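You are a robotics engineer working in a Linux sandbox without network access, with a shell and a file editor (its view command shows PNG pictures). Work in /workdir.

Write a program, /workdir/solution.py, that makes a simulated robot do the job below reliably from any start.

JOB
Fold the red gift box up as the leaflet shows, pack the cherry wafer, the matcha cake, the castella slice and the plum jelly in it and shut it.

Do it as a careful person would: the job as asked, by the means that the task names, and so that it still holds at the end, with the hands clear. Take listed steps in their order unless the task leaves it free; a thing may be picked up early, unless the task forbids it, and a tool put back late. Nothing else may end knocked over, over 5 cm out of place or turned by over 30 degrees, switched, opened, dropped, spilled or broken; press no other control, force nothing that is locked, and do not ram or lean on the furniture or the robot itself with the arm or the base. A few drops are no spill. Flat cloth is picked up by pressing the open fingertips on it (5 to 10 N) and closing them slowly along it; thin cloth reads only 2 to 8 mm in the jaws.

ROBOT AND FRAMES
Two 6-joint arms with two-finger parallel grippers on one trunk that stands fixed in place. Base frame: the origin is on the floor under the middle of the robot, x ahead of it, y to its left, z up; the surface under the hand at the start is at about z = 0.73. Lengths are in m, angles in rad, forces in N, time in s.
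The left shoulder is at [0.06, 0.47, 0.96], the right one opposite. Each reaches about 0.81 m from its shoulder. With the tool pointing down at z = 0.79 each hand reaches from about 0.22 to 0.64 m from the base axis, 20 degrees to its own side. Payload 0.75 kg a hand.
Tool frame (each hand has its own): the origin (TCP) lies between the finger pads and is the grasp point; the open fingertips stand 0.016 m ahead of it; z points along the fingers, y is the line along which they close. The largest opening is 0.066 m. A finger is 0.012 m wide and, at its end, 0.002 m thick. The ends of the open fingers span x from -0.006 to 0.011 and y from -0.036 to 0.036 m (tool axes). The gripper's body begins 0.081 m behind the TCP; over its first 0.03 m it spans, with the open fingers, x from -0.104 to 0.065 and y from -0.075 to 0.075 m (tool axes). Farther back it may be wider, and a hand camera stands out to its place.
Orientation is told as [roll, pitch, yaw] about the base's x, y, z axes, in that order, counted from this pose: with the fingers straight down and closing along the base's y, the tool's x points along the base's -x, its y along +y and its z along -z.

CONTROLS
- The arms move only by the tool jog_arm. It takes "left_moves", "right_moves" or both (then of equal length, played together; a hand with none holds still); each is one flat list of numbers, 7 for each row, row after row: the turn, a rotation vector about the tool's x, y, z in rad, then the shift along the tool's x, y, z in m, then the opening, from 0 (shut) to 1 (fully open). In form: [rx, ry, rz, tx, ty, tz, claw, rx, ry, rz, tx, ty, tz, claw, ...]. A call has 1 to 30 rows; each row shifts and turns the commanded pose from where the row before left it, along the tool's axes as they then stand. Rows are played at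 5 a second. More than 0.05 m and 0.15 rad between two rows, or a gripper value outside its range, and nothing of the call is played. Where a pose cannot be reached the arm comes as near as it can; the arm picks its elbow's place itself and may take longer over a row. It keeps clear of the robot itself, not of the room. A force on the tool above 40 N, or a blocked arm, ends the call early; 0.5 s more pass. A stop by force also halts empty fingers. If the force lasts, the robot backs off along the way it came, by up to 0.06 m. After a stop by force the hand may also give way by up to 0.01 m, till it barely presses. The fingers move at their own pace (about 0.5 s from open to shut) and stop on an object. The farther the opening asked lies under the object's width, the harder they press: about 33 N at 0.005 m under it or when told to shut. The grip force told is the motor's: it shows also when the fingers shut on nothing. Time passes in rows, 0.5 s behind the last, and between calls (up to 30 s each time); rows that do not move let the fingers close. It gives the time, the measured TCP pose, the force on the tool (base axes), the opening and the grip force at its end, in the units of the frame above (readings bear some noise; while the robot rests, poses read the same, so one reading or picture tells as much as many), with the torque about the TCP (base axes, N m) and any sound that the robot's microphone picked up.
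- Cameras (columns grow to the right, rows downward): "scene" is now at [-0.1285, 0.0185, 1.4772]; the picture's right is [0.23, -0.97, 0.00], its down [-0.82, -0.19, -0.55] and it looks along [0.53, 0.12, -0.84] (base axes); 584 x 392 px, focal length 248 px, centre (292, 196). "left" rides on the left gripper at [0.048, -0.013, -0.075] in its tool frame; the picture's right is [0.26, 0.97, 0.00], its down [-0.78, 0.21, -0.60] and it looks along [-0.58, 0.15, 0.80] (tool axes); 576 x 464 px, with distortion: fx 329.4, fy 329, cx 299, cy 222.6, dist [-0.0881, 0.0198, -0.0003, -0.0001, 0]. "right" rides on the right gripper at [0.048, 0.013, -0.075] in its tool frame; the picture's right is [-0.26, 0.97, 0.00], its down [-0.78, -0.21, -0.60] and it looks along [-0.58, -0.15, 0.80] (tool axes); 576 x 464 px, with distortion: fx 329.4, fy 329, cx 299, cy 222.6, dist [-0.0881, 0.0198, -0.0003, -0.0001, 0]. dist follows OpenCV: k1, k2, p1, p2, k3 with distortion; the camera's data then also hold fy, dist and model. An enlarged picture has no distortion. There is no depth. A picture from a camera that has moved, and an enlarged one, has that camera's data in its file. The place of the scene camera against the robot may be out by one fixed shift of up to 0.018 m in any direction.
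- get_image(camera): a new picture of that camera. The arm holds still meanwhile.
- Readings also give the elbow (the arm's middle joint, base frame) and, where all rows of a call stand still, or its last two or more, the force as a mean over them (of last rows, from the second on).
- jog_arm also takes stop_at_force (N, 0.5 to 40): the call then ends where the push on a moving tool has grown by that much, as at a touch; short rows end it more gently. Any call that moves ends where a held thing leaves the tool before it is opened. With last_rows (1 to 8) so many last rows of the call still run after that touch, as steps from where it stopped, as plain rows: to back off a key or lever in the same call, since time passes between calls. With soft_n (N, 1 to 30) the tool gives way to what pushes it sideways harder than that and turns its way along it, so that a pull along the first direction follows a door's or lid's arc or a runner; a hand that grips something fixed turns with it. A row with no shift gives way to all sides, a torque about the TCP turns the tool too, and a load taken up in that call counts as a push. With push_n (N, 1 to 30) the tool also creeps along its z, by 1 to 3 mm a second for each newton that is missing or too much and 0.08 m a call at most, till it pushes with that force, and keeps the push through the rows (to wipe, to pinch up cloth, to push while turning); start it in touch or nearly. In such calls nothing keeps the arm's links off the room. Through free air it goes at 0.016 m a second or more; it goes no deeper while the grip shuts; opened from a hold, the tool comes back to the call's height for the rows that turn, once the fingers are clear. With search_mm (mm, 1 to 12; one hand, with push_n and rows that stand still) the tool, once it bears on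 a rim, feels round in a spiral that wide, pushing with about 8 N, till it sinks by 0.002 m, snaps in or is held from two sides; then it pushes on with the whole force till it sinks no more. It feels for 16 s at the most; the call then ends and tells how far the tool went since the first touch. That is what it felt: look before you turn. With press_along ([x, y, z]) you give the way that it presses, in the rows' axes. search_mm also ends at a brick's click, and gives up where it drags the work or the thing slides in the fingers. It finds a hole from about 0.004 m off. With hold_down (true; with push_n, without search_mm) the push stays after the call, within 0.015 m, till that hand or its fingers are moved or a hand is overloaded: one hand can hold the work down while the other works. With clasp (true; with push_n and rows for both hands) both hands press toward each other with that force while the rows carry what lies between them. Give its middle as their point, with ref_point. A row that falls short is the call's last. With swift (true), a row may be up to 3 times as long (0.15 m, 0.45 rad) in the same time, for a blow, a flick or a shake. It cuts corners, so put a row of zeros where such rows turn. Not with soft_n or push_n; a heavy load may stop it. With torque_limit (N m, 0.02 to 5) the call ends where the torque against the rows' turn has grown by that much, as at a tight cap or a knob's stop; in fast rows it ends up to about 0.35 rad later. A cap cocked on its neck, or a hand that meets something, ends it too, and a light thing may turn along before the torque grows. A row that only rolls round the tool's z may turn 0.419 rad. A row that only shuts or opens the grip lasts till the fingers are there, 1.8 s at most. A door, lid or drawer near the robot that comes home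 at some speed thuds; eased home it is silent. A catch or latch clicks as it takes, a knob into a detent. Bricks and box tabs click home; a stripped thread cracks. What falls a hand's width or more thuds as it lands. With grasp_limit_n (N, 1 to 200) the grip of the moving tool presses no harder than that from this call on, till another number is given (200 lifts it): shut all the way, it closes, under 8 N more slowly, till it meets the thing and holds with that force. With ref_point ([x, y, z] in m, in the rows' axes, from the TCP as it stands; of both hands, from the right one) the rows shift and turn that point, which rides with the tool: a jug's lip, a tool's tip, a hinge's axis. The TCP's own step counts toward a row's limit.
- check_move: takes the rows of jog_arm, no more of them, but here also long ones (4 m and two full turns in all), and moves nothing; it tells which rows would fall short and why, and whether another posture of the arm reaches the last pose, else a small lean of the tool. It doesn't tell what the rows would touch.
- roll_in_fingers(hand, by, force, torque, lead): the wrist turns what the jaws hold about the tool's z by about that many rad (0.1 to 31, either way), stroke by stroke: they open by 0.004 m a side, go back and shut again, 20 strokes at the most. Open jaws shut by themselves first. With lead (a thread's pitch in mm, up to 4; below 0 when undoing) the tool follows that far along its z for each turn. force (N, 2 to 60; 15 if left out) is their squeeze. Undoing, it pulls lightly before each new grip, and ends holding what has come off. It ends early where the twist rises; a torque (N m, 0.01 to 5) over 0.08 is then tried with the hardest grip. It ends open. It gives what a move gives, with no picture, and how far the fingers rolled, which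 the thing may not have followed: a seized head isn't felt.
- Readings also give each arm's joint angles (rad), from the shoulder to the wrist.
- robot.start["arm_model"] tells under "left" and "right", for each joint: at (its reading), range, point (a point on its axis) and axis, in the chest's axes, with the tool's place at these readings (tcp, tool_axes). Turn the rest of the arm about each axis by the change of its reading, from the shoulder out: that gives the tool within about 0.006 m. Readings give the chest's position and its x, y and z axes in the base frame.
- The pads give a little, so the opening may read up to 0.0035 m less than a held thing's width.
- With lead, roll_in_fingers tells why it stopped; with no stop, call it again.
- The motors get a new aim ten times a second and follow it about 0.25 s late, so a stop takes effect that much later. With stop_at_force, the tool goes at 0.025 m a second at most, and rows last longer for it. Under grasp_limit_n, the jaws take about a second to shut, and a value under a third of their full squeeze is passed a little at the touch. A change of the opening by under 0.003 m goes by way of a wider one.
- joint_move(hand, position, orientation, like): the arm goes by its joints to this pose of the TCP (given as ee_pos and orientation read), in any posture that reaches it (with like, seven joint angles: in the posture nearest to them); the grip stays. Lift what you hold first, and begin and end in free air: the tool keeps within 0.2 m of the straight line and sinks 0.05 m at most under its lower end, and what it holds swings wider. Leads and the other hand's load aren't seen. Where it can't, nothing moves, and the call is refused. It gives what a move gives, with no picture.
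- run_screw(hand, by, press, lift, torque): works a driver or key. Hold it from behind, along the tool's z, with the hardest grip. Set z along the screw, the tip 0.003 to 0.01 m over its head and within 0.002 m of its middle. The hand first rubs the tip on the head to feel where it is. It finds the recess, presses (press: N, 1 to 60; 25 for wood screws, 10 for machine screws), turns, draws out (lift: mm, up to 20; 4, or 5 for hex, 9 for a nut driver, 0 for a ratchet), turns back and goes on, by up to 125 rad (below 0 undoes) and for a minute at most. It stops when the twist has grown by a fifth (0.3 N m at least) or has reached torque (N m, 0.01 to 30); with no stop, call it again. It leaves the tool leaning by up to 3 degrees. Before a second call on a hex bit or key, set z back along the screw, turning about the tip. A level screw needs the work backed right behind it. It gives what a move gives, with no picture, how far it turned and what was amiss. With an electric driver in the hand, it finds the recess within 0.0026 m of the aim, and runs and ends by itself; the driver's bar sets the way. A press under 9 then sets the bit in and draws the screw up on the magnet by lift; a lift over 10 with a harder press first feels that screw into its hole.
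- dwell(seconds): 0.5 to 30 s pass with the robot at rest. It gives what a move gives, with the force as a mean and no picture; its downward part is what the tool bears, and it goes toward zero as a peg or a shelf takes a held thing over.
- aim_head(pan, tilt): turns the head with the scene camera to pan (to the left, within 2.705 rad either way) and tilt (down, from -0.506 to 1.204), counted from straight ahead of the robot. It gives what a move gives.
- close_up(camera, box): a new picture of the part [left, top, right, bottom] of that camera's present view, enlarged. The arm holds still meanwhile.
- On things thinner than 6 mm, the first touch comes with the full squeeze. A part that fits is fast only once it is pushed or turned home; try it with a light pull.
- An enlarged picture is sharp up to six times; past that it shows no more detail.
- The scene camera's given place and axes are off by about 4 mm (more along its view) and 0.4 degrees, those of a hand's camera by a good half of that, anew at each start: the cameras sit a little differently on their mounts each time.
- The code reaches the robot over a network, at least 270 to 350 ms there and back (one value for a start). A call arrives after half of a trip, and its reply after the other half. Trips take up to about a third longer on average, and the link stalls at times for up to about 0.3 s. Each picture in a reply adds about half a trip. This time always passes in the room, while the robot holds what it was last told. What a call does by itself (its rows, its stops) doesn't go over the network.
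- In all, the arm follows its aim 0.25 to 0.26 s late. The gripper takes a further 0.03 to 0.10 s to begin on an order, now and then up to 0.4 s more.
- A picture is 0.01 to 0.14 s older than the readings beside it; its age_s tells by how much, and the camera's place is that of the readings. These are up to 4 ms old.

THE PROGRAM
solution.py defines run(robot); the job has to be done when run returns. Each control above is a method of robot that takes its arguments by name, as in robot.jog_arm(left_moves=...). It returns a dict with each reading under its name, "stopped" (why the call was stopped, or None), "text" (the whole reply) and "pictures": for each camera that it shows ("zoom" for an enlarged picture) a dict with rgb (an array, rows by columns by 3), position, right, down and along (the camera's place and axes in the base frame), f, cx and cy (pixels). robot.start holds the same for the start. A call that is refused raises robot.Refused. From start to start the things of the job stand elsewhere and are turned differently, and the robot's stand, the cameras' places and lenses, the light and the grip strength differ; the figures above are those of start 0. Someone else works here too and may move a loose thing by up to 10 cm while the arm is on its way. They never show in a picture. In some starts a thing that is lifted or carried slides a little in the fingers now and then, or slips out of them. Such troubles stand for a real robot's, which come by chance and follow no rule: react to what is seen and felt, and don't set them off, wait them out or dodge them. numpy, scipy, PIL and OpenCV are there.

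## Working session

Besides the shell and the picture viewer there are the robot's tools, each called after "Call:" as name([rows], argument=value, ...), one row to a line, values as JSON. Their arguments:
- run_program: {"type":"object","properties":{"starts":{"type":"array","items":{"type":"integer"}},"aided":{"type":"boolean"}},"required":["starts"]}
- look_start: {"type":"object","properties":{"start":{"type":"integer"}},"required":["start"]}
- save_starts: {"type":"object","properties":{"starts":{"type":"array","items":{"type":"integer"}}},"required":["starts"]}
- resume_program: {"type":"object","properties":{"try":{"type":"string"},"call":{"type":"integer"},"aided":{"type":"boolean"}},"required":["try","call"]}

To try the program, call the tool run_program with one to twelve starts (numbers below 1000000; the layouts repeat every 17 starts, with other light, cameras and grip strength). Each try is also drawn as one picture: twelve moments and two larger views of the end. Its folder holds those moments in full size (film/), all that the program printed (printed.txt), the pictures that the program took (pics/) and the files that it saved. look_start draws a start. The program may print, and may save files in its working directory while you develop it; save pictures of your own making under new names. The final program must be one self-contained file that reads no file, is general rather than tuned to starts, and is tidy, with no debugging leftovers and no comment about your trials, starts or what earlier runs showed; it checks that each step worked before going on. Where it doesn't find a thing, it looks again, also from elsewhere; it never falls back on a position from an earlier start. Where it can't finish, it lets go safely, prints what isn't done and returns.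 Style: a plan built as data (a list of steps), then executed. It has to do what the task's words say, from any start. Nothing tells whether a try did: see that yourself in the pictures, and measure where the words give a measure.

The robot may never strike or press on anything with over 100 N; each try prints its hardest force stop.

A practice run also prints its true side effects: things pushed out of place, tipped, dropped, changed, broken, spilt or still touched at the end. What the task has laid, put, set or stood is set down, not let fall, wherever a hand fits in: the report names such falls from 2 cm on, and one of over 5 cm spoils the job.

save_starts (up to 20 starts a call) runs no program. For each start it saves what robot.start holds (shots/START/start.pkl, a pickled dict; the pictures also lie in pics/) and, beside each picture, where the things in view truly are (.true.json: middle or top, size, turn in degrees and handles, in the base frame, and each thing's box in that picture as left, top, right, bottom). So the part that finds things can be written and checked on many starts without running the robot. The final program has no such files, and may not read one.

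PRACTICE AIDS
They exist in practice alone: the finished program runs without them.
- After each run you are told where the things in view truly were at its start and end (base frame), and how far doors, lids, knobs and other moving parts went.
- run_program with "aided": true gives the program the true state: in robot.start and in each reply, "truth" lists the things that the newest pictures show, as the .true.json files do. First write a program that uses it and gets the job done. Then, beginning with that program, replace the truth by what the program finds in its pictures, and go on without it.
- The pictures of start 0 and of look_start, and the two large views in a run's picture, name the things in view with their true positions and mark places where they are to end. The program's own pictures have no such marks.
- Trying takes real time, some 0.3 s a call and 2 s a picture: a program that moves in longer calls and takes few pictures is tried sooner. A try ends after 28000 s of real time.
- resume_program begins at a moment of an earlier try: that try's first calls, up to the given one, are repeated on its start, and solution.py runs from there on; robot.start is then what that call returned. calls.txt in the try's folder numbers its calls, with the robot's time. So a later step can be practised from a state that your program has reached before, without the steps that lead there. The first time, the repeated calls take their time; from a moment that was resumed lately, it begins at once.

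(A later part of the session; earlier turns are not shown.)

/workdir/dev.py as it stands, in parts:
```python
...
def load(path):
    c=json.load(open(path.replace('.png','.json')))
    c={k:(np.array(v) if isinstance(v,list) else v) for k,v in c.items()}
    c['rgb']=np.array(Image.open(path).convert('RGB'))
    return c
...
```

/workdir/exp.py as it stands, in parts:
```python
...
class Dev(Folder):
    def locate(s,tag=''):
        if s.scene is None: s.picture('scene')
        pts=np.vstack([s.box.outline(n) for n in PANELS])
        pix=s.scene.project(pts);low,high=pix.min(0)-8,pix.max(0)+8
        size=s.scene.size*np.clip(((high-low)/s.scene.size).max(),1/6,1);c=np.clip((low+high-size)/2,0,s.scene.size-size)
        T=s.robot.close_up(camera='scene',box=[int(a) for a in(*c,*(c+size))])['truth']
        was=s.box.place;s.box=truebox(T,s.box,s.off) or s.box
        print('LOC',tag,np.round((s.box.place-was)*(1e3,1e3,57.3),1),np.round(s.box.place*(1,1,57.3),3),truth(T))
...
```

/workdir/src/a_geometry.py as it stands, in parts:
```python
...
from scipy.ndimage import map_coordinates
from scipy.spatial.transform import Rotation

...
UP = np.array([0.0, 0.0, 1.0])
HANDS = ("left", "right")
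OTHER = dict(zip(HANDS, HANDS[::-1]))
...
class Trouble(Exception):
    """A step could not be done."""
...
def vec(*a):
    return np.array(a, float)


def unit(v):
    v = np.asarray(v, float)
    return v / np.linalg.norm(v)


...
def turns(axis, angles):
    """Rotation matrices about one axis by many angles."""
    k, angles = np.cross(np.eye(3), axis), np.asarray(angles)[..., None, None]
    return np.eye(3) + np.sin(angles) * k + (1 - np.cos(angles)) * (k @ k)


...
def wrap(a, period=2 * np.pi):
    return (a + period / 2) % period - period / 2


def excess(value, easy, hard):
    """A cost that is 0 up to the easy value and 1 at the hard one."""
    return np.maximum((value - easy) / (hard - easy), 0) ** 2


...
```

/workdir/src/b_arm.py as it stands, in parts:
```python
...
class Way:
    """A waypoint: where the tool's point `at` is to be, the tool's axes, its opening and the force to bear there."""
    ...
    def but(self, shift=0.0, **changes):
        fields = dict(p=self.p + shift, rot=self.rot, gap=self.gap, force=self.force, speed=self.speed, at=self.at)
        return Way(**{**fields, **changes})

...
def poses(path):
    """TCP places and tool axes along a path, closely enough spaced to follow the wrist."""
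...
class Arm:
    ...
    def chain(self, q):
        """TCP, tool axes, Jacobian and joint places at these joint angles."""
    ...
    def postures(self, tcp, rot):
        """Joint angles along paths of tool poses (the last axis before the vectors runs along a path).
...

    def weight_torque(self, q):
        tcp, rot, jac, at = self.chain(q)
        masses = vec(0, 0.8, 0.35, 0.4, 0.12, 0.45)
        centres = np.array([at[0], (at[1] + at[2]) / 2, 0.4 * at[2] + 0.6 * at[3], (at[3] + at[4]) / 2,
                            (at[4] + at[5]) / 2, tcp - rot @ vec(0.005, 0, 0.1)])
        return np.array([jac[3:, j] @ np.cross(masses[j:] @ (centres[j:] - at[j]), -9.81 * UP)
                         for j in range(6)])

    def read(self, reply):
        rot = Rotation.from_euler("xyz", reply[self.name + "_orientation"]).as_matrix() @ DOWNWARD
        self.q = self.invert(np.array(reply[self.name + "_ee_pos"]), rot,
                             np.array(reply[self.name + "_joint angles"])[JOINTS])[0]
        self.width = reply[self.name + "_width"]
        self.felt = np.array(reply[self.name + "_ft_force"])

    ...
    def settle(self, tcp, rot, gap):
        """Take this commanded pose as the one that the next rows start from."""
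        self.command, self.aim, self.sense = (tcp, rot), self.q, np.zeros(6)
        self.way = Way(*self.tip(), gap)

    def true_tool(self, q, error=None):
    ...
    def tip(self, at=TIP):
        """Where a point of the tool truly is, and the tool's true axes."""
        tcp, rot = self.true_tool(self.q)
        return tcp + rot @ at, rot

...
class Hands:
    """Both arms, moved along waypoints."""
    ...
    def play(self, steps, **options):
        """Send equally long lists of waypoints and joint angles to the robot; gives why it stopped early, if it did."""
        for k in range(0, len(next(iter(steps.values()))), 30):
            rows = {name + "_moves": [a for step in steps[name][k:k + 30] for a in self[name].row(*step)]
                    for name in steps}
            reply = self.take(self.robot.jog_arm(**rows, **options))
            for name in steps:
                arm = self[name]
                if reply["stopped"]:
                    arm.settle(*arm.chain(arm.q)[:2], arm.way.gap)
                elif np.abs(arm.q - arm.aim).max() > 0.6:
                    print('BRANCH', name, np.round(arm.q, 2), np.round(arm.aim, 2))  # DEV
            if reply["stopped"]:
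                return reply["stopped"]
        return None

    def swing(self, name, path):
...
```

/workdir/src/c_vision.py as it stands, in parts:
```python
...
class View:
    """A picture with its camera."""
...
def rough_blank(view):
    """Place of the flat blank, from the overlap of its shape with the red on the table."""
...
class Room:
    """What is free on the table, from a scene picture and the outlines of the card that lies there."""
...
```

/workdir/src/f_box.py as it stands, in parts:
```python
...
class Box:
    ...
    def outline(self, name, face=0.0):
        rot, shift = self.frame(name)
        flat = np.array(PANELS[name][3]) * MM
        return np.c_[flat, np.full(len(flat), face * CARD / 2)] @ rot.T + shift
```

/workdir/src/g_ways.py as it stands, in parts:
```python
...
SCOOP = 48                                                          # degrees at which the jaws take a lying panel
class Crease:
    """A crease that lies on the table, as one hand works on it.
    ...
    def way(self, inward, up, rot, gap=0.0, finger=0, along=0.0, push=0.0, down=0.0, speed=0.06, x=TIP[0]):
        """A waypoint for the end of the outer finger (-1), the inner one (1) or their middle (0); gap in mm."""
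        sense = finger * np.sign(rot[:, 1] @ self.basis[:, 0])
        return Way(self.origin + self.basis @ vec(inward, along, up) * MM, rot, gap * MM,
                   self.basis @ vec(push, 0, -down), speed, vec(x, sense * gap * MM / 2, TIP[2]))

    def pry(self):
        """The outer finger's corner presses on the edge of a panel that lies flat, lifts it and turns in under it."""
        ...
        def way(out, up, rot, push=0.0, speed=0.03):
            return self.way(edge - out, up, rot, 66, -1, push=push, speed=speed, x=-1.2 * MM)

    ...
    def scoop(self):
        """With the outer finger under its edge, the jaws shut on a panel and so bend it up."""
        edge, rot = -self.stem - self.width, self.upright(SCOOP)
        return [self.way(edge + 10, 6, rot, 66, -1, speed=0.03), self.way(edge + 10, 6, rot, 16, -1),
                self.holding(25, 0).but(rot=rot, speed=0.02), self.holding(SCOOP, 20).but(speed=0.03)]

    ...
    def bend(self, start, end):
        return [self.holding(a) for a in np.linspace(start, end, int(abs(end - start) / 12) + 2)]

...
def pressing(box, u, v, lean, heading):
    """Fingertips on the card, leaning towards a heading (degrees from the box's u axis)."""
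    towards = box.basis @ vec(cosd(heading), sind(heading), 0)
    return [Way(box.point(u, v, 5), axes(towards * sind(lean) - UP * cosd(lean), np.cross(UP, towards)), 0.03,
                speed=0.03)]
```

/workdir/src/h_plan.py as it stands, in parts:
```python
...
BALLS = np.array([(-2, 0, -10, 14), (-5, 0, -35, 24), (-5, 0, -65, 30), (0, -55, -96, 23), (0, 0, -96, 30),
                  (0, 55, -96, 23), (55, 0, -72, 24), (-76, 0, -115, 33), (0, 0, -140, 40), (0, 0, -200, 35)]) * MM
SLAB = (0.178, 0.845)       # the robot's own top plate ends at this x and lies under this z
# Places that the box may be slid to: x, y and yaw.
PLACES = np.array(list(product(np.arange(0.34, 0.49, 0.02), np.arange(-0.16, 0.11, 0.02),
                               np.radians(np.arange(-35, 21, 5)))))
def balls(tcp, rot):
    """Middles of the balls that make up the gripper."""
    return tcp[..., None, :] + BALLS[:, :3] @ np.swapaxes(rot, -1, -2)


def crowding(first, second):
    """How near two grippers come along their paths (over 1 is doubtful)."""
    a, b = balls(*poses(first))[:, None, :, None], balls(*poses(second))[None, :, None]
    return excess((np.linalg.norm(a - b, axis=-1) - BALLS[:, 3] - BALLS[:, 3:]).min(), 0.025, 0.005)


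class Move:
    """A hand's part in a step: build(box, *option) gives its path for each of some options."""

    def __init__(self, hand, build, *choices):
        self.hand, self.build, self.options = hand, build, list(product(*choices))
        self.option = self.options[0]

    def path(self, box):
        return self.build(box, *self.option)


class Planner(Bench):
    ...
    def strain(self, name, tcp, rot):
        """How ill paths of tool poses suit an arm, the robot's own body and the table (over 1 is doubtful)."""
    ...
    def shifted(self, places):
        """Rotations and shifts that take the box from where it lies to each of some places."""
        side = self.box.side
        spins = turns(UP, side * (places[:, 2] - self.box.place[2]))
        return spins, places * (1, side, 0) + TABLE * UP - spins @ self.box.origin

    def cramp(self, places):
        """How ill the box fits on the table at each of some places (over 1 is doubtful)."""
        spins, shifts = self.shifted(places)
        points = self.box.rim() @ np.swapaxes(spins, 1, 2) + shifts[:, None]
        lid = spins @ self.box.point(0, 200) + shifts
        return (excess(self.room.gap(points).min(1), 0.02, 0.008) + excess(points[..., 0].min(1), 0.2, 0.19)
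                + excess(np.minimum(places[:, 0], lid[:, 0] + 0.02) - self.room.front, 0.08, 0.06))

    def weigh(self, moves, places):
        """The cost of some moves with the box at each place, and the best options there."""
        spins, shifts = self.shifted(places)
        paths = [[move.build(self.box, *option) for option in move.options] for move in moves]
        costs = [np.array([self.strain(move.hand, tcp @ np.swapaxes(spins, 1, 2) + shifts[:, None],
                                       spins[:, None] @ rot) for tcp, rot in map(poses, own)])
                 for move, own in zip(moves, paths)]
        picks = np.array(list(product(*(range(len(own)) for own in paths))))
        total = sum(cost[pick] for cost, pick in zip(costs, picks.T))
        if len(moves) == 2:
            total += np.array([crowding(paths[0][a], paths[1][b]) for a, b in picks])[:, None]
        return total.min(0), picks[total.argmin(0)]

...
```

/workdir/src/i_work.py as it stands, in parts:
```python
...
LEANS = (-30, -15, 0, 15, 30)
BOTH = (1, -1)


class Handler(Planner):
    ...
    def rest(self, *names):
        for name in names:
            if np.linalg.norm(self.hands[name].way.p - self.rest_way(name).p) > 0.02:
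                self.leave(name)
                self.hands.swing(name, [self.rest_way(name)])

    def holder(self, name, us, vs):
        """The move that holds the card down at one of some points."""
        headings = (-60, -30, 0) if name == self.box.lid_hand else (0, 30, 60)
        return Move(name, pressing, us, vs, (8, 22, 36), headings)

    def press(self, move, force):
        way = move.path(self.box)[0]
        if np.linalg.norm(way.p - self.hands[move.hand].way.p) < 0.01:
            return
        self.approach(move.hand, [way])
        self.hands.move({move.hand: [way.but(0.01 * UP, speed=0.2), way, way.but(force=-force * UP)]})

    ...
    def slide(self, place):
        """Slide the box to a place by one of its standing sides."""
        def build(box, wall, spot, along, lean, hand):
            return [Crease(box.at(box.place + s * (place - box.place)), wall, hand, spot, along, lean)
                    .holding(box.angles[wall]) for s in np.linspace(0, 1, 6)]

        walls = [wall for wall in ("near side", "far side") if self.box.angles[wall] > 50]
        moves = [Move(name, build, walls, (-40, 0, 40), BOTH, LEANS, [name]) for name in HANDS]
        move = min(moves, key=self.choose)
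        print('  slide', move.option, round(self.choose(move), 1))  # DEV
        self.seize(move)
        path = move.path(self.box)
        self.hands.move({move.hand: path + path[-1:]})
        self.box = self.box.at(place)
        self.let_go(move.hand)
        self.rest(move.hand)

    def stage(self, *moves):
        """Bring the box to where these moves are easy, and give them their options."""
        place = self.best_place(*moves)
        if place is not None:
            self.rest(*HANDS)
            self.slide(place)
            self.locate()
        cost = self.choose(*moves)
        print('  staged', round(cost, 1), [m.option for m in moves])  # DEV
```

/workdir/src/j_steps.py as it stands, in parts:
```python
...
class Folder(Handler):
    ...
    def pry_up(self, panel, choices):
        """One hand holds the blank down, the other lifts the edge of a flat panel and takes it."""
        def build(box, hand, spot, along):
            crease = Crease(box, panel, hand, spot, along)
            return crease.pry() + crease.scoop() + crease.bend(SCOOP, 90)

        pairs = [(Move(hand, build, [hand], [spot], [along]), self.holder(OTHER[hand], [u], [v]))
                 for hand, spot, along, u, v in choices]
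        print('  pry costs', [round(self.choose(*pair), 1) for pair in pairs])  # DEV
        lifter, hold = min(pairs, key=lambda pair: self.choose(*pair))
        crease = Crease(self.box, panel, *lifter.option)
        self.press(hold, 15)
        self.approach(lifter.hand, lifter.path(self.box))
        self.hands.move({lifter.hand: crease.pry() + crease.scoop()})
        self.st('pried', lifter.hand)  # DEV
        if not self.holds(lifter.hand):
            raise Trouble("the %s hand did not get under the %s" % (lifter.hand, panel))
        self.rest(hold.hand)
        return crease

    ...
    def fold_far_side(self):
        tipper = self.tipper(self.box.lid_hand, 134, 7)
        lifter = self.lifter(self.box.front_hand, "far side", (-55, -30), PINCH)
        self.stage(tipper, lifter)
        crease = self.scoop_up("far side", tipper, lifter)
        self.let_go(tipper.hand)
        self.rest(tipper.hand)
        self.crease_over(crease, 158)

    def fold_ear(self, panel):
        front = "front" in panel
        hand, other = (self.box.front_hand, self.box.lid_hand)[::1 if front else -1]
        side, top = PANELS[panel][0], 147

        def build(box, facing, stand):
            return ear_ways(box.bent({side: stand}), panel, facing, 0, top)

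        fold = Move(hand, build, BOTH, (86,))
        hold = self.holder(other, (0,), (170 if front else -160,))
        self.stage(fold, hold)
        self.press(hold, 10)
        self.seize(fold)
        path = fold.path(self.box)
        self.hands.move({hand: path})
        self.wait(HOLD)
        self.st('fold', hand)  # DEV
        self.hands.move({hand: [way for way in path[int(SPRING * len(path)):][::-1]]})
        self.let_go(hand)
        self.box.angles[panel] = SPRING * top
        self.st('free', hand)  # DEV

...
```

```bash
cd /workdir && python3 - <<'E'
def sub(path,a,b,n=1):
    s=open(path).read();assert a in s,(path,a);open(path,'w').write(s.replace(a,b) if n==0 else s.replace(a,b,n))
sub('src/b_arm.py','''    def weight_torque''','''    def elbow(self, q):
        _, _, jac, at = self.straight
        return self.shoulder + turns(jac[3:, 0], q[..., 0]) @ turns(jac[3:, 1], q[..., 1]) @ (at[2] - at[1])

    def weight_torque''')
s=open('src/h_plan.py').read()
i=s.index('def crowding');j=s.index('class Move')
s=s[:i]+'''def body(arm, tcp, rot):
    """Middles and radii of the balls that make up a gripper and its forearm along a path."""
    hand = balls(tcp, rot)
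    wrist, elbow = hand[:, -1:], arm.elbow(arm.postures(tcp, rot)[0][0])[:, None]
    middles = np.concatenate([hand, wrist + vec(0.15, 0.3, 0.5, 0.75)[:, None] * (elbow - wrist)], 1)
    return middles.reshape(-1, 3), np.tile(np.r_[BALLS[:, 3], [FOREARM] * 4], len(tcp))


def crowding(first, second):
    """How near two bodies come (over 1 is doubtful)."""
    return excess((cdist(first[0], second[0]) - first[1][:, None] - second[1]).min(), 0.035, 0.015)


'''+s[j:]
s=s.replace("SLAB = (","FOREARM = 0.045\nSLAB = (")
i=s.index('    def weigh(');
s=s[:i]+'''    def weigh(self, moves, places, extra):
        """The least cost of some moves, with the place of the box and the options that give it."""
        spins, shifts = self.shifted(places)
        paths = [[(tcp @ np.swapaxes(spins, 1, 2) + shifts[:, None], spins[:, None] @ rot)
                  for tcp, rot in (poses(move.build(self.box, *option)) for option in move.options)] for move in moves]
        picks = np.array(list(product(*(range(len(own)) for own in paths))))
        total = extra + sum(np.array([self.strain(move.hand, *path) for path in own])[pick]
                            for move, own, pick in zip(moves, paths, picks.T))
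        best = (np.inf, None, None)
        for pick, place in zip(*np.unravel_index(np.argsort(total, None)[:1500], total.shape)):
            cost = total[pick, place]
            if cost >= best[0]:
                break
            if len(moves) == 2:
                cost += crowding(*(body(self.hands[move.hand], own[k][0][place], own[k][1][place])
                                   for move, own, k in zip(moves, paths, picks[pick])))
            if cost < best[0]:
                best = (cost, places[place], [move.options[k] for move, k in zip(moves, picks[pick])])
        return best

    def choose(self, moves):
        """Give some moves their best options for the box where it lies; gives their cost."""
        cost, _, options = self.weigh(moves, self.box.place[None], 0.0)
        for move, option in zip(moves, options):
            move.option = option
        return cost

    def best_place(self, teams):
        """A place for the box that suits one of some teams of moves better than the present one, if there is any."""
        here = min(map(self.choose, teams))
        fit = self.cramp(PLACES)
        places, fit = PLACES[fit < 1.5], fit[fit < 1.5]
        if here < 0.7 or not len(places):
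            return None
        away = places - self.box.place
        fit += np.linalg.norm(away * (2, 2, 0.4), axis=1)
        fit += np.maximum(self.cramp(places - away / 2) - self.cramp(self.box.place[None]) - 1, 0)
        cost, place, _ = min((self.weigh(team, places, fit) for team in teams), key=lambda best: best[0])
        print('  place', round(here, 1), '->', round(cost, 1), np.round(place * (1, 1, 57.3), 3))  # DEV
        return place if cost < here - 0.5 else None
'''
open('src/h_plan.py','w').write(s)
sub('src/a_geometry.py','from scipy.spatial.transform','from scipy.spatial.distance import cdist\nfrom scipy.spatial.transform')
s=open('src/i_work.py').read()
i=s.index('    def stage(')
s=s[:i]+'''    def drag(self, place):
        """Slide the flat blank to a place with both hands pressing on it."""
        start = self.box.place

        def build(box, u, v, lean, heading):
            return [pressing(box.at(start + s * (place - start)), u, v, lean, heading)[0].but(speed=0.06)
                    for s in np.linspace(0, 1, 5)]

        moves = [self.holder(self.box.front_hand, (-50, 0, 50), (-150, -100)),
                 self.holder(self.box.lid_hand, (-50, 0, 50), (150, 220))]
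        for move in moves:
            move.build = build
        print('  drag', self.choose(moves), [m.option for m in moves])  # DEV
        for move in moves:
            self.press(move, DRAG)
        paths = {move.hand: move.path(self.box) for move in moves}
        self.hands.move({name: [way.but(force=DRAG * (0.35 * unit(path[-1].p - path[0].p + 1e-9) - UP)) for way in path]
                         + [path[-1].but(force=-DRAG * UP)] for name, path in paths.items()})
        self.box = self.box.at(place)
        self.rest(*HANDS)

    def stage(self, *teams):
        """Bring the box to where one of some teams of moves has it easy; gives that team, with its options chosen."""
        for _ in range(2):
            place = self.best_place(teams)
            if place is None:
                break
            self.rest(*HANDS)
            (self.slide if self.box.angles["near side"] > 50 else self.drag)(place)
            self.locate()
        team = min(teams, key=self.choose)
        print('  staged', round(self.choose(team), 1), [m.option for m in team])  # DEV
        return team
'''
s=s.replace("min(moves, key=self.choose)","min(moves, key=lambda move: self.choose([move]))").replace("self.choose(move), 1","self.choose([move]), 1")
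s=s.replace("BOTH = (1, -1)","BOTH = (1, -1)\nDRAG = 5.0                  # N with which the fingertips press on the blank to slide it")
open('src/i_work.py','w').write(s)
s=open('src/j_steps.py').read()
s=s.replace("self.stage(tipper, lifter)","self.stage((tipper, lifter))").replace("self.stage(fold, hold)","self.stage((fold, hold))")
s=s.replace("""        print('  pry costs', [round(self.choose(*pair), 1) for pair in pairs])  # DEV
        lifter, hold = min(pairs, key=lambda pair: self.choose(*pair))
""","""        lifter, hold = self.stage(*pairs)
""")
open('src/j_steps.py','w').write(s)
sub('src/b_arm.py','''            for name in steps:
                arm = self[name]
                if reply["stopped"]:
                    arm.settle(*arm.chain(arm.q)[:2], arm.way.gap)
                elif np.abs(arm.q - arm.aim).max() > 0.6:
                    print('BRANCH', name, np.round(arm.q, 2), np.round(arm.aim, 2))  # DEV
            if reply["stopped"]:
                return reply["stopped"]
        return None
''','''            fault = reply["stopped"] or next((key for key in reply if "out of reach" in key), None)
            if fault:
                print('FAULT', reply[fault] if fault in reply else fault)  # DEV
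                for name in steps:
                    arm = self[name]
                    arm.settle(*arm.chain(arm.q)[:2], arm.way.gap)
                    arm.adrift = True
                raise Trouble("a move ended early (%s)" % fault)
            for name in steps:  # DEV
                if np.abs(self[name].q - self[name].aim).max() > 0.6:  # DEV
                    print('BRANCH', name, np.round(self[name].q, 2), np.round(self[name].aim, 2))  # DEV
''')
sub('src/b_arm.py','''        self.way = Way(*self.tip(), gap)
''','''        self.way, self.adrift = Way(*self.tip(), gap), False
''')
sub('src/b_arm.py','; gives why it stopped early, if it did."""','."""')
E
cat > /tmp/pl.py <<'E'
import sys,time;sys.path.insert(0,'/workdir')
from exp import *
import dev
def offline(k):
    class R: start=pickle.load(open('/workdir/shots/%d/start.pkl'%k,'rb'))
    s=Dev.__new__(Dev);s.hands=Hands(R)
    v=View(R.start['pictures']['scene'])
    p=rough_blank(v);side=1 if np.cos(p[2])>0 else -1;s.box=Box(side,vec(p[0],side*p[1],side*wrap(p[2],np.pi)))
    s.room=Room(v,[s.box.outline(n) for n in PANELS])
    s.room.to_tall=np.maximum(s.room.to_tall,0.645-(0.1+0.005*np.arange(160))[:,None]).astype(np.float32)
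    m=np.zeros((160,300),bool);m[:110,110:190]=True
    return s
E
cat > /tmp/t1.py <<'E'
exec(open('/tmp/pl.py').read())
s=offline(6);H=s.hands
a=body(H['left'],*[x[None] for x in H['left'].chain(vec(1.124,0.829,0.993,-0.246,1.372,-0.023))[:2]]);b=body(H['right'],*[x[None] for x in H['right'].chain(vec(0.761,1.1,0.913,-0.168,0.532,0.225))[:2]])
D=cdist(a[0],b[0])-a[1][:,None]-b[1];print(D.min(),np.unravel_index(D.argmin(),D.shape),a[0][7],b[0][9:])
def build(box, hand, spot, along):
    crease = Crease(box, 'near side', hand, spot, along)
    return crease.pry() + crease.scoop() + crease.bend(SCOOP, 90)
P=PLACES[s.cramp(PLACES)<1.5];print(len(P))
for h,v,al in [('right',v,1) for v in (-55,-20,30)]+[('left',v,-1) for v in (20,55)]:
    t=time.time()
    m=Move(h,build,[h],[v],[al]);ho=s.holder(OTHER[h],[116],[v+30*al])
    print(h,v,'here',round(s.choose([m]),1),round(s.choose([ho]),1),round(s.choose([m,ho]),1),'best',s.weigh([m],P,0)[:2],s.weigh([m,ho],P,0),time.time()-t)
E
python3 /tmp/t1.py
```

```text
0.006078837677265983 (np.int64(7), np.int64(11)) [ 0.343  -0.0862  0.9574] [[ 0.4693 -0.0802  0.9148]
 [ 0.4399 -0.1082  0.9341]
 [ 0.4104 -0.1363  0.9534]
 [ 0.3712 -0.1737  0.9792]
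 [ 0.3221 -0.2204  1.0113]]
438
right -55 here 9.6 7.3 16.9 best (np.float64(2.1415227579680263), array([ 0.48  ,  0.04  , -0.2618])) (np.float64(4.002969622276471), array([ 0.46  ,  0.06  , -0.1745]), [('right', -55, 1), (116, -25, 36, -30)]) 0.13783931732177734
right -20 here 9.2 2.3 11.5 best (np.float64(2.1017205497313753), array([ 0.46  , -0.    , -0.2618])) (np.float64(3.610155660184225), array([0.48, 0.06, 0.  ]), [('right', -20, 1), (116, 10, 36, -30)]) 0.125593900680542
right 30 here 61.1 0.5 61.6 best (np.float64(1.8240121466737484), array([ 0.48  , -0.06  , -0.2618])) (np.float64(2.7431786257588735), array([0.48  , 0.02  , 0.0873]), [('right', 30, 1), (116, 60, 36, -60)]) 0.12105417251586914
left 20 here 3.2 2.5 6.1 best (np.float64(2.013546423235658), array([0.48  , 0.02  , 0.3491])) (np.float64(3.5895708671080304), array([ 0.48, -0.06,  0.  ]), [('left', 20, -1), (116, -10, 36, 30)]) 0.1292886734008789
left 55 here 3.5 6.6 10.6 best (np.float64(2.2600565851622965), array([ 0.46  , -0.04  ,  0.2618])) (np.float64(3.9525163575267768), array([ 0.44, -0.06,  0.  ]), [('left', 55, -1), (116, 25, 36, 60)]) 0.12817049026489258
```

```bash
cd /workdir; wc -l src/*.py exp.py dev.py; cat src/a_geometry.py src/b_arm.py
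```

```text
   84 src/a_geometry.py
  311 src/b_arm.py
  194 src/c_vision.py
   92 src/d_calibrate.py
  118 src/e_robot.py
   82 src/f_box.py
  112 src/g_ways.py
  108 src/h_plan.py
  121 src/i_work.py
  126 src/j_steps.py
  113 exp.py
   31 dev.py
 1492 total
from itertools import product

import cv2
import numpy as np
from scipy.ndimage import map_coordinates
from scipy.spatial.distance import cdist
from scipy.spatial.transform import Rotation

MM = 0.001
TABLE = 0.730                       # height of the table top
CARD = 3 * MM                       # thickness of the card
UP = np.array([0.0, 0.0, 1.0])
HANDS = ("left", "right")
OTHER = dict(zip(HANDS, HANDS[::-1]))
SIDE = {"left": 1, "right": -1}


class Trouble(Exception):
    """A step could not be done."""


# ---------------------------------------------------------------- geometry

def vec(*a):
    return np.array(a, float)


def unit(v):
    v = np.asarray(v, float)
    return v / np.linalg.norm(v)


def turn(v):
    """Rotation matrix of a rotation vector."""
    return cv2.Rodrigues(np.asarray(v, float))[0]


def turns(axis, angles):
    """Rotation matrices about one axis by many angles."""
    k, angles = np.cross(np.eye(3), axis), np.asarray(angles)[..., None, None]
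    return np.eye(3) + np.sin(angles) * k + (1 - np.cos(angles)) * (k @ k)


def turn_of(m):
    """Rotation vector of a rotation matrix."""
    return Rotation.from_matrix(m).as_rotvec()


def axes(z, y):
    """Tool axes with the fingers along z, closing as nearly along y as can be."""
    z = unit(z)
    y = unit(np.asarray(y, float) - z * (z @ np.asarray(y, float)))
    return np.stack([np.cross(y, z), y, z], 1)


def sind(a):
    return np.sin(np.radians(a))


def cosd(a):
    return np.cos(np.radians(a))


def wrap(a, period=2 * np.pi):
    return (a + period / 2) % period - period / 2


def excess(value, easy, hard):
    """A cost that is 0 up to the easy value and 1 at the hard one."""
    return np.maximum((value - easy) / (hard - easy), 0) ** 2


def solve(residual, x, step, rounds=4):
    """Gauss-Newton least squares; gives the solution and its information matrix."""
    x = np.array(x, float)
    step = np.broadcast_to(step, x.shape)
    for _ in range(rounds):
        r = residual(x)
        jac = np.stack([(residual(x + d) - r) / s for d, s in zip(np.diag(step), step)], 1)
        x = x - np.linalg.lstsq(jac, r, rcond=None)[0]
    return x, jac.T @ jac


DOWNWARD = axes(-UP, (0, 1, 0))
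from a_geometry import *  # DEV
# -------------------------------------------------------------------- arms

JOINTS = [0, 1, 3, 4, 5, 6]                             # the model's third joint is fixed
STIFFNESS = vec(43, 265, 227, 10, 37, 10)               # N m / rad of the joint servos
FRICTION = vec(5.0, 1.7, 3.5, 3.0, 1.7, 3.0) * 1e-3     # rad of lag without load
LOAD_FRICTION = 1.9e-3                                  # further rad of lag for each N m
SAG = 3.25e-3                                           # rad for each N m of weight
TIP = vec(0.003, 0, 0.016)                              # middle of the fingers' ends, tool axes
WRIST = vec(0, 0, 0.2)                                  # from the wrist to the TCP, tool axes
REACH = 0.58                                            # of the wrist from the shoulder, with the elbow still bent
JAW = 0.066                                             # widest opening
ROW = 0.2                                               # seconds


class Way:
    """A waypoint: where the tool's point `at` is to be, the tool's axes, its opening and the force to bear there."""

    def __init__(self, p, rot, gap=0.0, force=(0, 0, 0), speed=0.15, at=TIP):
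        self.p, self.rot, self.gap, self.at = np.array(p, float), rot, gap, at
        self.force, self.speed = np.array(force, float), speed

    def but(self, shift=0.0, **changes):
        fields = dict(p=self.p + shift, rot=self.rot, gap=self.gap, force=self.force, speed=self.speed, at=self.at)
        return Way(**{**fields, **changes})

    def turned(self, pivot, spin):
        return self.but(p=pivot + turn(spin) @ (self.p - pivot), rot=turn(spin) @ self.rot)

    def towards(self, other, s):
        return Way(self.p + s * (other.p - self.p),
                   turn(s * turn_of(other.rot @ self.rot.T)) @ self.rot,
                   self.gap + s * (other.gap - self.gap),
                   self.force + s * (other.force - self.force), other.speed,
                   self.at + s * (other.at - self.at))

    def rows_to(self, other):
        here = self.p + self.rot @ (other.at - self.at)
        need = max(np.linalg.norm(other.p - here) / (other.speed * ROW),
                   np.linalg.norm(turn_of(other.rot @ self.rot.T)) / 0.11,
                   np.linalg.norm(other.force - self.force) / 3.0,
                   abs(other.gap - self.gap) / 0.02)
        return max(1, int(np.ceil(need - 1e-6)))


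def poses(path):
    """TCP places and tool axes along a path, closely enough spaced to follow the wrist."""
    ways = list(path[:1])
    for a, b in zip(path, path[1:]):
        n = int(np.linalg.norm(turn_of(b.rot @ a.rot.T)) / 0.25) + 1
        ways += [a.towards(b, (k + 1) / n) for k in range(n)]
    return np.array([w.p - w.rot @ w.at for w in ways]), np.array([w.rot for w in ways])


class Arm:
    """One arm: its chain, its calibration, and commands that make up for friction and sag."""

    def __init__(self, start, name):
        model, chest = start["arm_model"][name], np.array(start["chest position"])
        self.name, self.side = name, SIDE[name]
        self.zero = np.array(model["at"])[JOINTS]
        self.limits = np.array(model["range"])[JOINTS]
        self.points = np.array(model["point"])[JOINTS] + chest
        self.hinges = np.array([unit(a) for a in np.array(model["axis"])[JOINTS]])
        self.tcp = np.array(model["tcp"]) + chest
        self.tool = Rotation.from_matrix(np.array(model["tool_axes"]).T).as_matrix()
        self.shoulder = self.points[1]
        self.straight = self.chain(np.zeros(6))
        self.error = np.zeros(17)       # joint zeros, base shift, camera shift, camera turn, base tilt
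        self.read(start)
        self.mount = None               # the hand camera's told pose in tool axes
        self.settle(*self.chain(self.q)[:2], self.width)

    def chain(self, q):
        """TCP, tool axes, Jacobian and joint places at these joint angles."""
        rot, shift, places, hinges = np.eye(3), np.zeros(3), [], []
        for hinge, point, angle in zip(self.hinges, self.points, q - self.zero):
            places.append(rot @ point + shift)
            hinges.append(rot @ hinge)
            step = turn(hinge * angle)
            shift = shift + rot @ (point - step @ point)
            rot = rot @ step
        tcp, places, hinges = rot @ self.tcp + shift, np.array(places), np.array(hinges)
        return tcp, rot @ self.tool, np.vstack([np.cross(hinges, tcp - places).T, hinges.T]), places

    def invert(self, tcp, rot, q):
        """Joint angles near q for a pose, and by how much they miss it."""
        weight = vec(1, 1, 1, 0.2, 0.2, 0.2)
        for _ in range(60):
            p, r, jac, _ = self.chain(q)
            miss = weight * np.r_[tcp - p, turn_of(rot @ r.T)]
            if np.abs(miss).max() < 2e-5:
                break
            jac = jac * weight[:, None]
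            step = jac.T @ np.linalg.solve(jac @ jac.T + 1e-5 * np.eye(6), miss)
            q = np.clip(q + step * min(1.0, 0.3 / np.abs(step).max()), *self.limits.T)
        return q, np.linalg.norm(miss)

    def postures(self, tcp, rot):
        """Joint angles along paths of tool poses (the last axis before the vectors runs along a path).

        Gives them for the wrist bent either way, with how ill each path suits the arm (over 1 is doubtful)."""
        _, tool, jac, at = self.straight
        upper, fore, hinges = at[2] - at[1], at[4] - at[2], jac[3:].T
        ahead = np.cross(hinges[1], UP)
        wrist = tcp - rot @ WRIST - self.shoulder - self.error[6:9]
        a, b, far = np.linalg.norm(upper), np.linalg.norm(fore), np.linalg.norm(wrist, axis=-1)
        span, rise = np.clip(far, 0.05, a + b - 1e-4), np.arcsin(wrist[..., 2] / far)
        pitch = np.arctan2(upper[2], upper @ ahead) - rise - np.arccos((a * a + span ** 2 - b * b) / (2 * a * span))
        droop = np.arctan2(fore[2], fore @ ahead) - rise + np.arccos((b * b + span ** 2 - a * a) / (2 * b * span))
        swing = np.arctan2(np.cross(ahead, wrist) @ hinges[0], wrist @ ahead)
        basis = np.stack([hinges[3], hinges[4], np.cross(hinges[3], hinges[4])], 1)
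        m = basis.T @ turns(hinges[1], -droop) @ turns(hinges[0], -swing) @ rot @ tool.T @ basis
        q = np.stack([swing, pitch, droop - pitch, np.arctan2(m[..., 1, 0], -m[..., 2, 0]),
                      np.arccos(np.clip(m[..., 0, 0], -1, 1)),
                      np.arctan2(m[..., 0, 1], m[..., 0, 2]) * np.sign(hinges[3] @ hinges[5])], -1)
        q = np.unwrap(np.stack([q, q * (1, 1, 1, 1, -1, 1) + (0, 0, 0, np.pi, 0, np.pi)]), axis=-2)
        middle = (q.max(-2, keepdims=True) + q.min(-2, keepdims=True)) / 2
        q = q + wrap(middle) - middle - self.error[:6]
        room = np.minimum(q - self.limits[:, 0], self.limits[:, 1] - q).min(-1)
        strain = (excess(far, REACH - 0.03, REACH) + excess(np.abs(q[..., 4]), 0.6, 0.25) + excess(room, 0.35, 0.12)
                  + 0.2 * excess(np.abs(q[..., 3]), 1.2, 2.4))
        return q, strain.max(-1)

    def posture(self, path):
        """The best joint angles to begin a path with."""
        q, strain = self.postures(*poses(path))
        return q[strain.argmin(), 0]

    def elbow(self, q):
        _, _, jac, at = self.straight
        return self.shoulder + turns(jac[3:, 0], q[..., 0]) @ turns(jac[3:, 1], q[..., 1]) @ (at[2] - at[1])

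    def weight_torque(self, q):
        tcp, rot, jac, at = self.chain(q)
        masses = vec(0, 0.8, 0.35, 0.4, 0.12, 0.45)
        centres = np.array([at[0], (at[1] + at[2]) / 2, 0.4 * at[2] + 0.6 * at[3], (at[3] + at[4]) / 2,
                            (at[4] + at[5]) / 2, tcp - rot @ vec(0.005, 0, 0.1)])
        return np.array([jac[3:, j] @ np.cross(masses[j:] @ (centres[j:] - at[j]), -9.81 * UP)
                         for j in range(6)])

    def read(self, reply):
        rot = Rotation.from_euler("xyz", reply[self.name + "_orientation"]).as_matrix() @ DOWNWARD
        self.q = self.invert(np.array(reply[self.name + "_ee_pos"]), rot,
                             np.array(reply[self.name + "_joint angles"])[JOINTS])[0]
        self.width = reply[self.name + "_width"]
        self.felt = np.array(reply[self.name + "_ft_force"])

    def read_camera(self, place, rot):
        """Joint angles from the camera pose told with a picture, which is newer than the last reading."""
        if self.mount is None:
            tcp, tool = self.chain(self.q)[:2]
            self.mount = (tool.T @ (place - tcp), tool.T @ rot)
        tool = rot @ self.mount[1].T
        self.q = self.invert(place - tool @ self.mount[0], tool, self.q)[0]

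    def settle(self, tcp, rot, gap):
        """Take this commanded pose as the one that the next rows start from."""
        self.command, self.aim, self.sense = (tcp, rot), self.q, np.zeros(6)
        self.way, self.adrift = Way(*self.tip(), gap), False

    def true_tool(self, q, error=None):
        error = self.error if error is None else error
        tcp, rot = self.chain(q + error[:6])[:2]
        tilt = turn((*error[15:], 0))
        return self.shoulder + tilt @ (tcp - self.shoulder) + error[6:9], tilt @ rot

    def tip(self, at=TIP):
        """Where a point of the tool truly is, and the tool's true axes."""
        tcp, rot = self.true_tool(self.q)
        return tcp + rot @ at, rot

    def borne(self):
        """The force that the tool bears, judged by how far it lags behind its waypoint."""
        _, rot, jac, _ = self.chain(self.q)
        lever = jac[:3] + np.cross(jac[3:].T, rot @ self.way.at).T
        return self.way.force + np.linalg.solve(lever / STIFFNESS @ lever.T, self.way.p - self.tip(self.way.at)[0])

    def joints_for(self, way, near, rounds=25):
        """Joint angles near `near` for a waypoint, and by how much the fingertips miss it.

        With the wrist nearly straight or the arm stretched, the tool's axes give way before its tip does."""
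        weight = vec(1, 1, 1, 0.02, 0.02, 0.02)
        damping = vec(0.002, 0.002, 0.002, 0.004, 0.001, 0.001)
        low, high = self.limits[:, 0] + 0.04, self.limits[:, 1] - 0.04
        low[2] = 0.55
        q, tilt = np.array(near, float), turn((*self.error[15:], 0))
        aim, aim_rot = self.shoulder + tilt.T @ (way.p - self.error[6:9] - self.shoulder), tilt.T @ way.rot
        for _ in range(rounds + 2):
            tcp, rot, jac, _ = self.chain(q + self.error[:6])
            miss = np.r_[aim - tcp - rot @ way.at, turn_of(aim_rot @ rot.T)]
            jac[:3] += np.cross(jac[3:].T, rot @ way.at).T
            jac = jac * weight[:, None]
            for _ in range(2):
                step = np.linalg.solve(jac.T @ jac + np.diag(damping ** 2), jac.T @ (weight * miss))
                jac = jac * ~((q <= low) & (step < 0) | (q >= high) & (step > 0))
            q = np.clip(q + step * min(1.0, 0.3 / (np.abs(step).max() + 1e-9)), low, high)
            if np.abs(step).max() < 2e-4:
                break
        return q, np.linalg.norm(miss[:3]), np.linalg.norm(miss[3:])

    def track(self, ways, q):
        """Joint angles along closely spaced waypoints, from q on."""
        steps = []
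        for way in ways:
            q, miss, askew = self.joints_for(way, q, 3)
            if miss > 4 * MM or askew > 0.3:
                raise Trouble("the %s hand cannot reach %s" % (self.name, np.round(way.p, 3)))
            steps.append((way, q))
        return steps

    def sweep(self, path):
        """Waypoints and joint angles that take the fingertips straight to a path's start, the wrist turning evenly."""
        goal = path[0]
        end, miss, _ = self.joints_for(goal, self.posture(path))
        if miss > 4 * MM:
            raise Trouble("the %s hand cannot reach %s" % (self.name, np.round(goal.p, 3)))
        here, change = self.way.but(p=self.way.p + self.way.rot @ (goal.at - self.way.at), at=goal.at), end - self.aim
        count = int(max(np.linalg.norm(goal.p - here.p) / 0.038, np.linalg.norm(change[3:]) / 0.115,
                        np.linalg.norm(turn_of(goal.rot @ here.rot.T)) / 0.1)) + 2
        steps = []
        for s in np.linspace(0, 1, count + 1)[1:]:
            way, q = here.towards(goal, s), self.aim + s * change
            for _ in range(6):
                tcp, rot = self.true_tool(q)
                jac = self.chain(q)[2][:3, :3]
                q[:3] += np.linalg.solve(jac.T @ jac + 1e-3 * np.eye(3), jac.T @ (way.p - tcp - rot @ way.at))
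                q[2] = max(q[2], 0.55)
            steps.append((way.but(rot=rot), q))
        return steps + [(goal, end)]

    def row(self, way, q):
        """The jog row that brings the arm to these joint angles while it bears the waypoint's force."""
        self.sense = np.clip(self.sense + (q - self.aim) / 1e-3, -1, 1)
        self.aim, self.way = q, way
        _, rot, jac, _ = self.chain(q)
        push = jac.T @ np.r_[way.force, np.cross(rot @ way.at, way.force)]
        weight = self.weight_torque(q)
        lead = self.sense * (FRICTION + LOAD_FRICTION * np.abs(weight)) - SAG * weight + push / STIFFNESS
        tcp, rot = self.chain(np.clip(q + lead, *self.limits.T))[:2]
        last_tcp, last_rot = self.command
        spin, shift = turn_of(last_rot.T @ rot), last_rot.T @ (tcp - last_tcp)
        spin *= min(1.0, 0.148 / (np.linalg.norm(spin) + 1e-9))
        shift *= min(1.0, 0.049 / (np.linalg.norm(shift) + 1e-9))
        self.command = (last_tcp + last_rot @ shift, last_rot @ turn(spin))
        return [float(a) for a in (*spin, *shift, np.clip(way.gap / JAW, 0, 1))]


class Hands:
    """Both arms, moved along waypoints."""

    def __init__(self, robot):
        self.robot = robot
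        self.arms = {name: Arm(robot.start, name) for name in HANDS}
        self.heard = ""

    def __getitem__(self, name):
        return self.arms[name]

    def take(self, reply):
        for arm in self.arms.values():
            arm.read(reply)
        self.heard += " ".join(line for line in reply["text"].splitlines() if "sound" in line)
        self.reply = reply
        return reply

    def move(self, paths, **options):
        """Follow a list of waypoints with each hand named; equally long lists run in step."""
        paths = {name: [path] if isinstance(path, Way) else list(path) for name, path in paths.items()}
        length = max(map(len, paths.values()))
        last = {name: self[name].way for name in paths}
        fine = {name: [] for name in paths}
        for k in range(length):
            goal = {name: path[min(k, len(path) - 1)] for name, path in paths.items()}
            n = max(last[name].rows_to(goal[name]) for name in paths)
            for name in paths:
                fine[name] += [last[name].towards(goal[name], (i + 1) / n) for i in range(n)]
            last = goal
        return self.play({name: self[name].track(ways, self[name].aim) for name, ways in fine.items()}, **options)

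    def play(self, steps, **options):
        """Send equally long lists of waypoints and joint angles to the robot."""
        for k in range(0, len(next(iter(steps.values()))), 30):
            rows = {name + "_moves": [a for step in steps[name][k:k + 30] for a in self[name].row(*step)]
                    for name in steps}
            reply = self.take(self.robot.jog_arm(**rows, **options))
            fault = reply["stopped"] or next((key for key in reply if "out of reach" in key), None)
            if fault:
                print('FAULT', reply[fault] if fault in reply else fault)  # DEV
                for name in steps:
                    arm = self[name]
                    arm.settle(*arm.chain(arm.q)[:2], arm.way.gap)
                    arm.adrift = True
                raise Trouble("a move ended early (%s)" % fault)
            for name in steps:  # DEV
                if np.abs(self[name].q - self[name].aim).max() > 0.6:  # DEV
                    print('BRANCH', name, np.round(self[name].q, 2), np.round(self[name].aim, 2))  # DEV

    def swing(self, name, path):
        """Go through free air to the start of a path, in the posture that suits the path."""
        return self.play({name: self[name].sweep(path)})

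    def jump(self, name, way):
        """Go by the joints to a waypoint in free air; the robot's command is known afterwards."""
        arm = self[name]
        q = arm.joints_for(way, arm.posture([way]))[0]
        tcp, rot = arm.chain(q)[:2]
        self.take(self.robot.joint_move(
            hand=name, position=tcp.tolist(), like=np.insert(q, 2, 0.0).tolist(),
            orientation=Rotation.from_matrix(rot @ DOWNWARD).as_euler("xyz").tolist()))
        arm.settle(tcp, rot, arm.way.gap)
```

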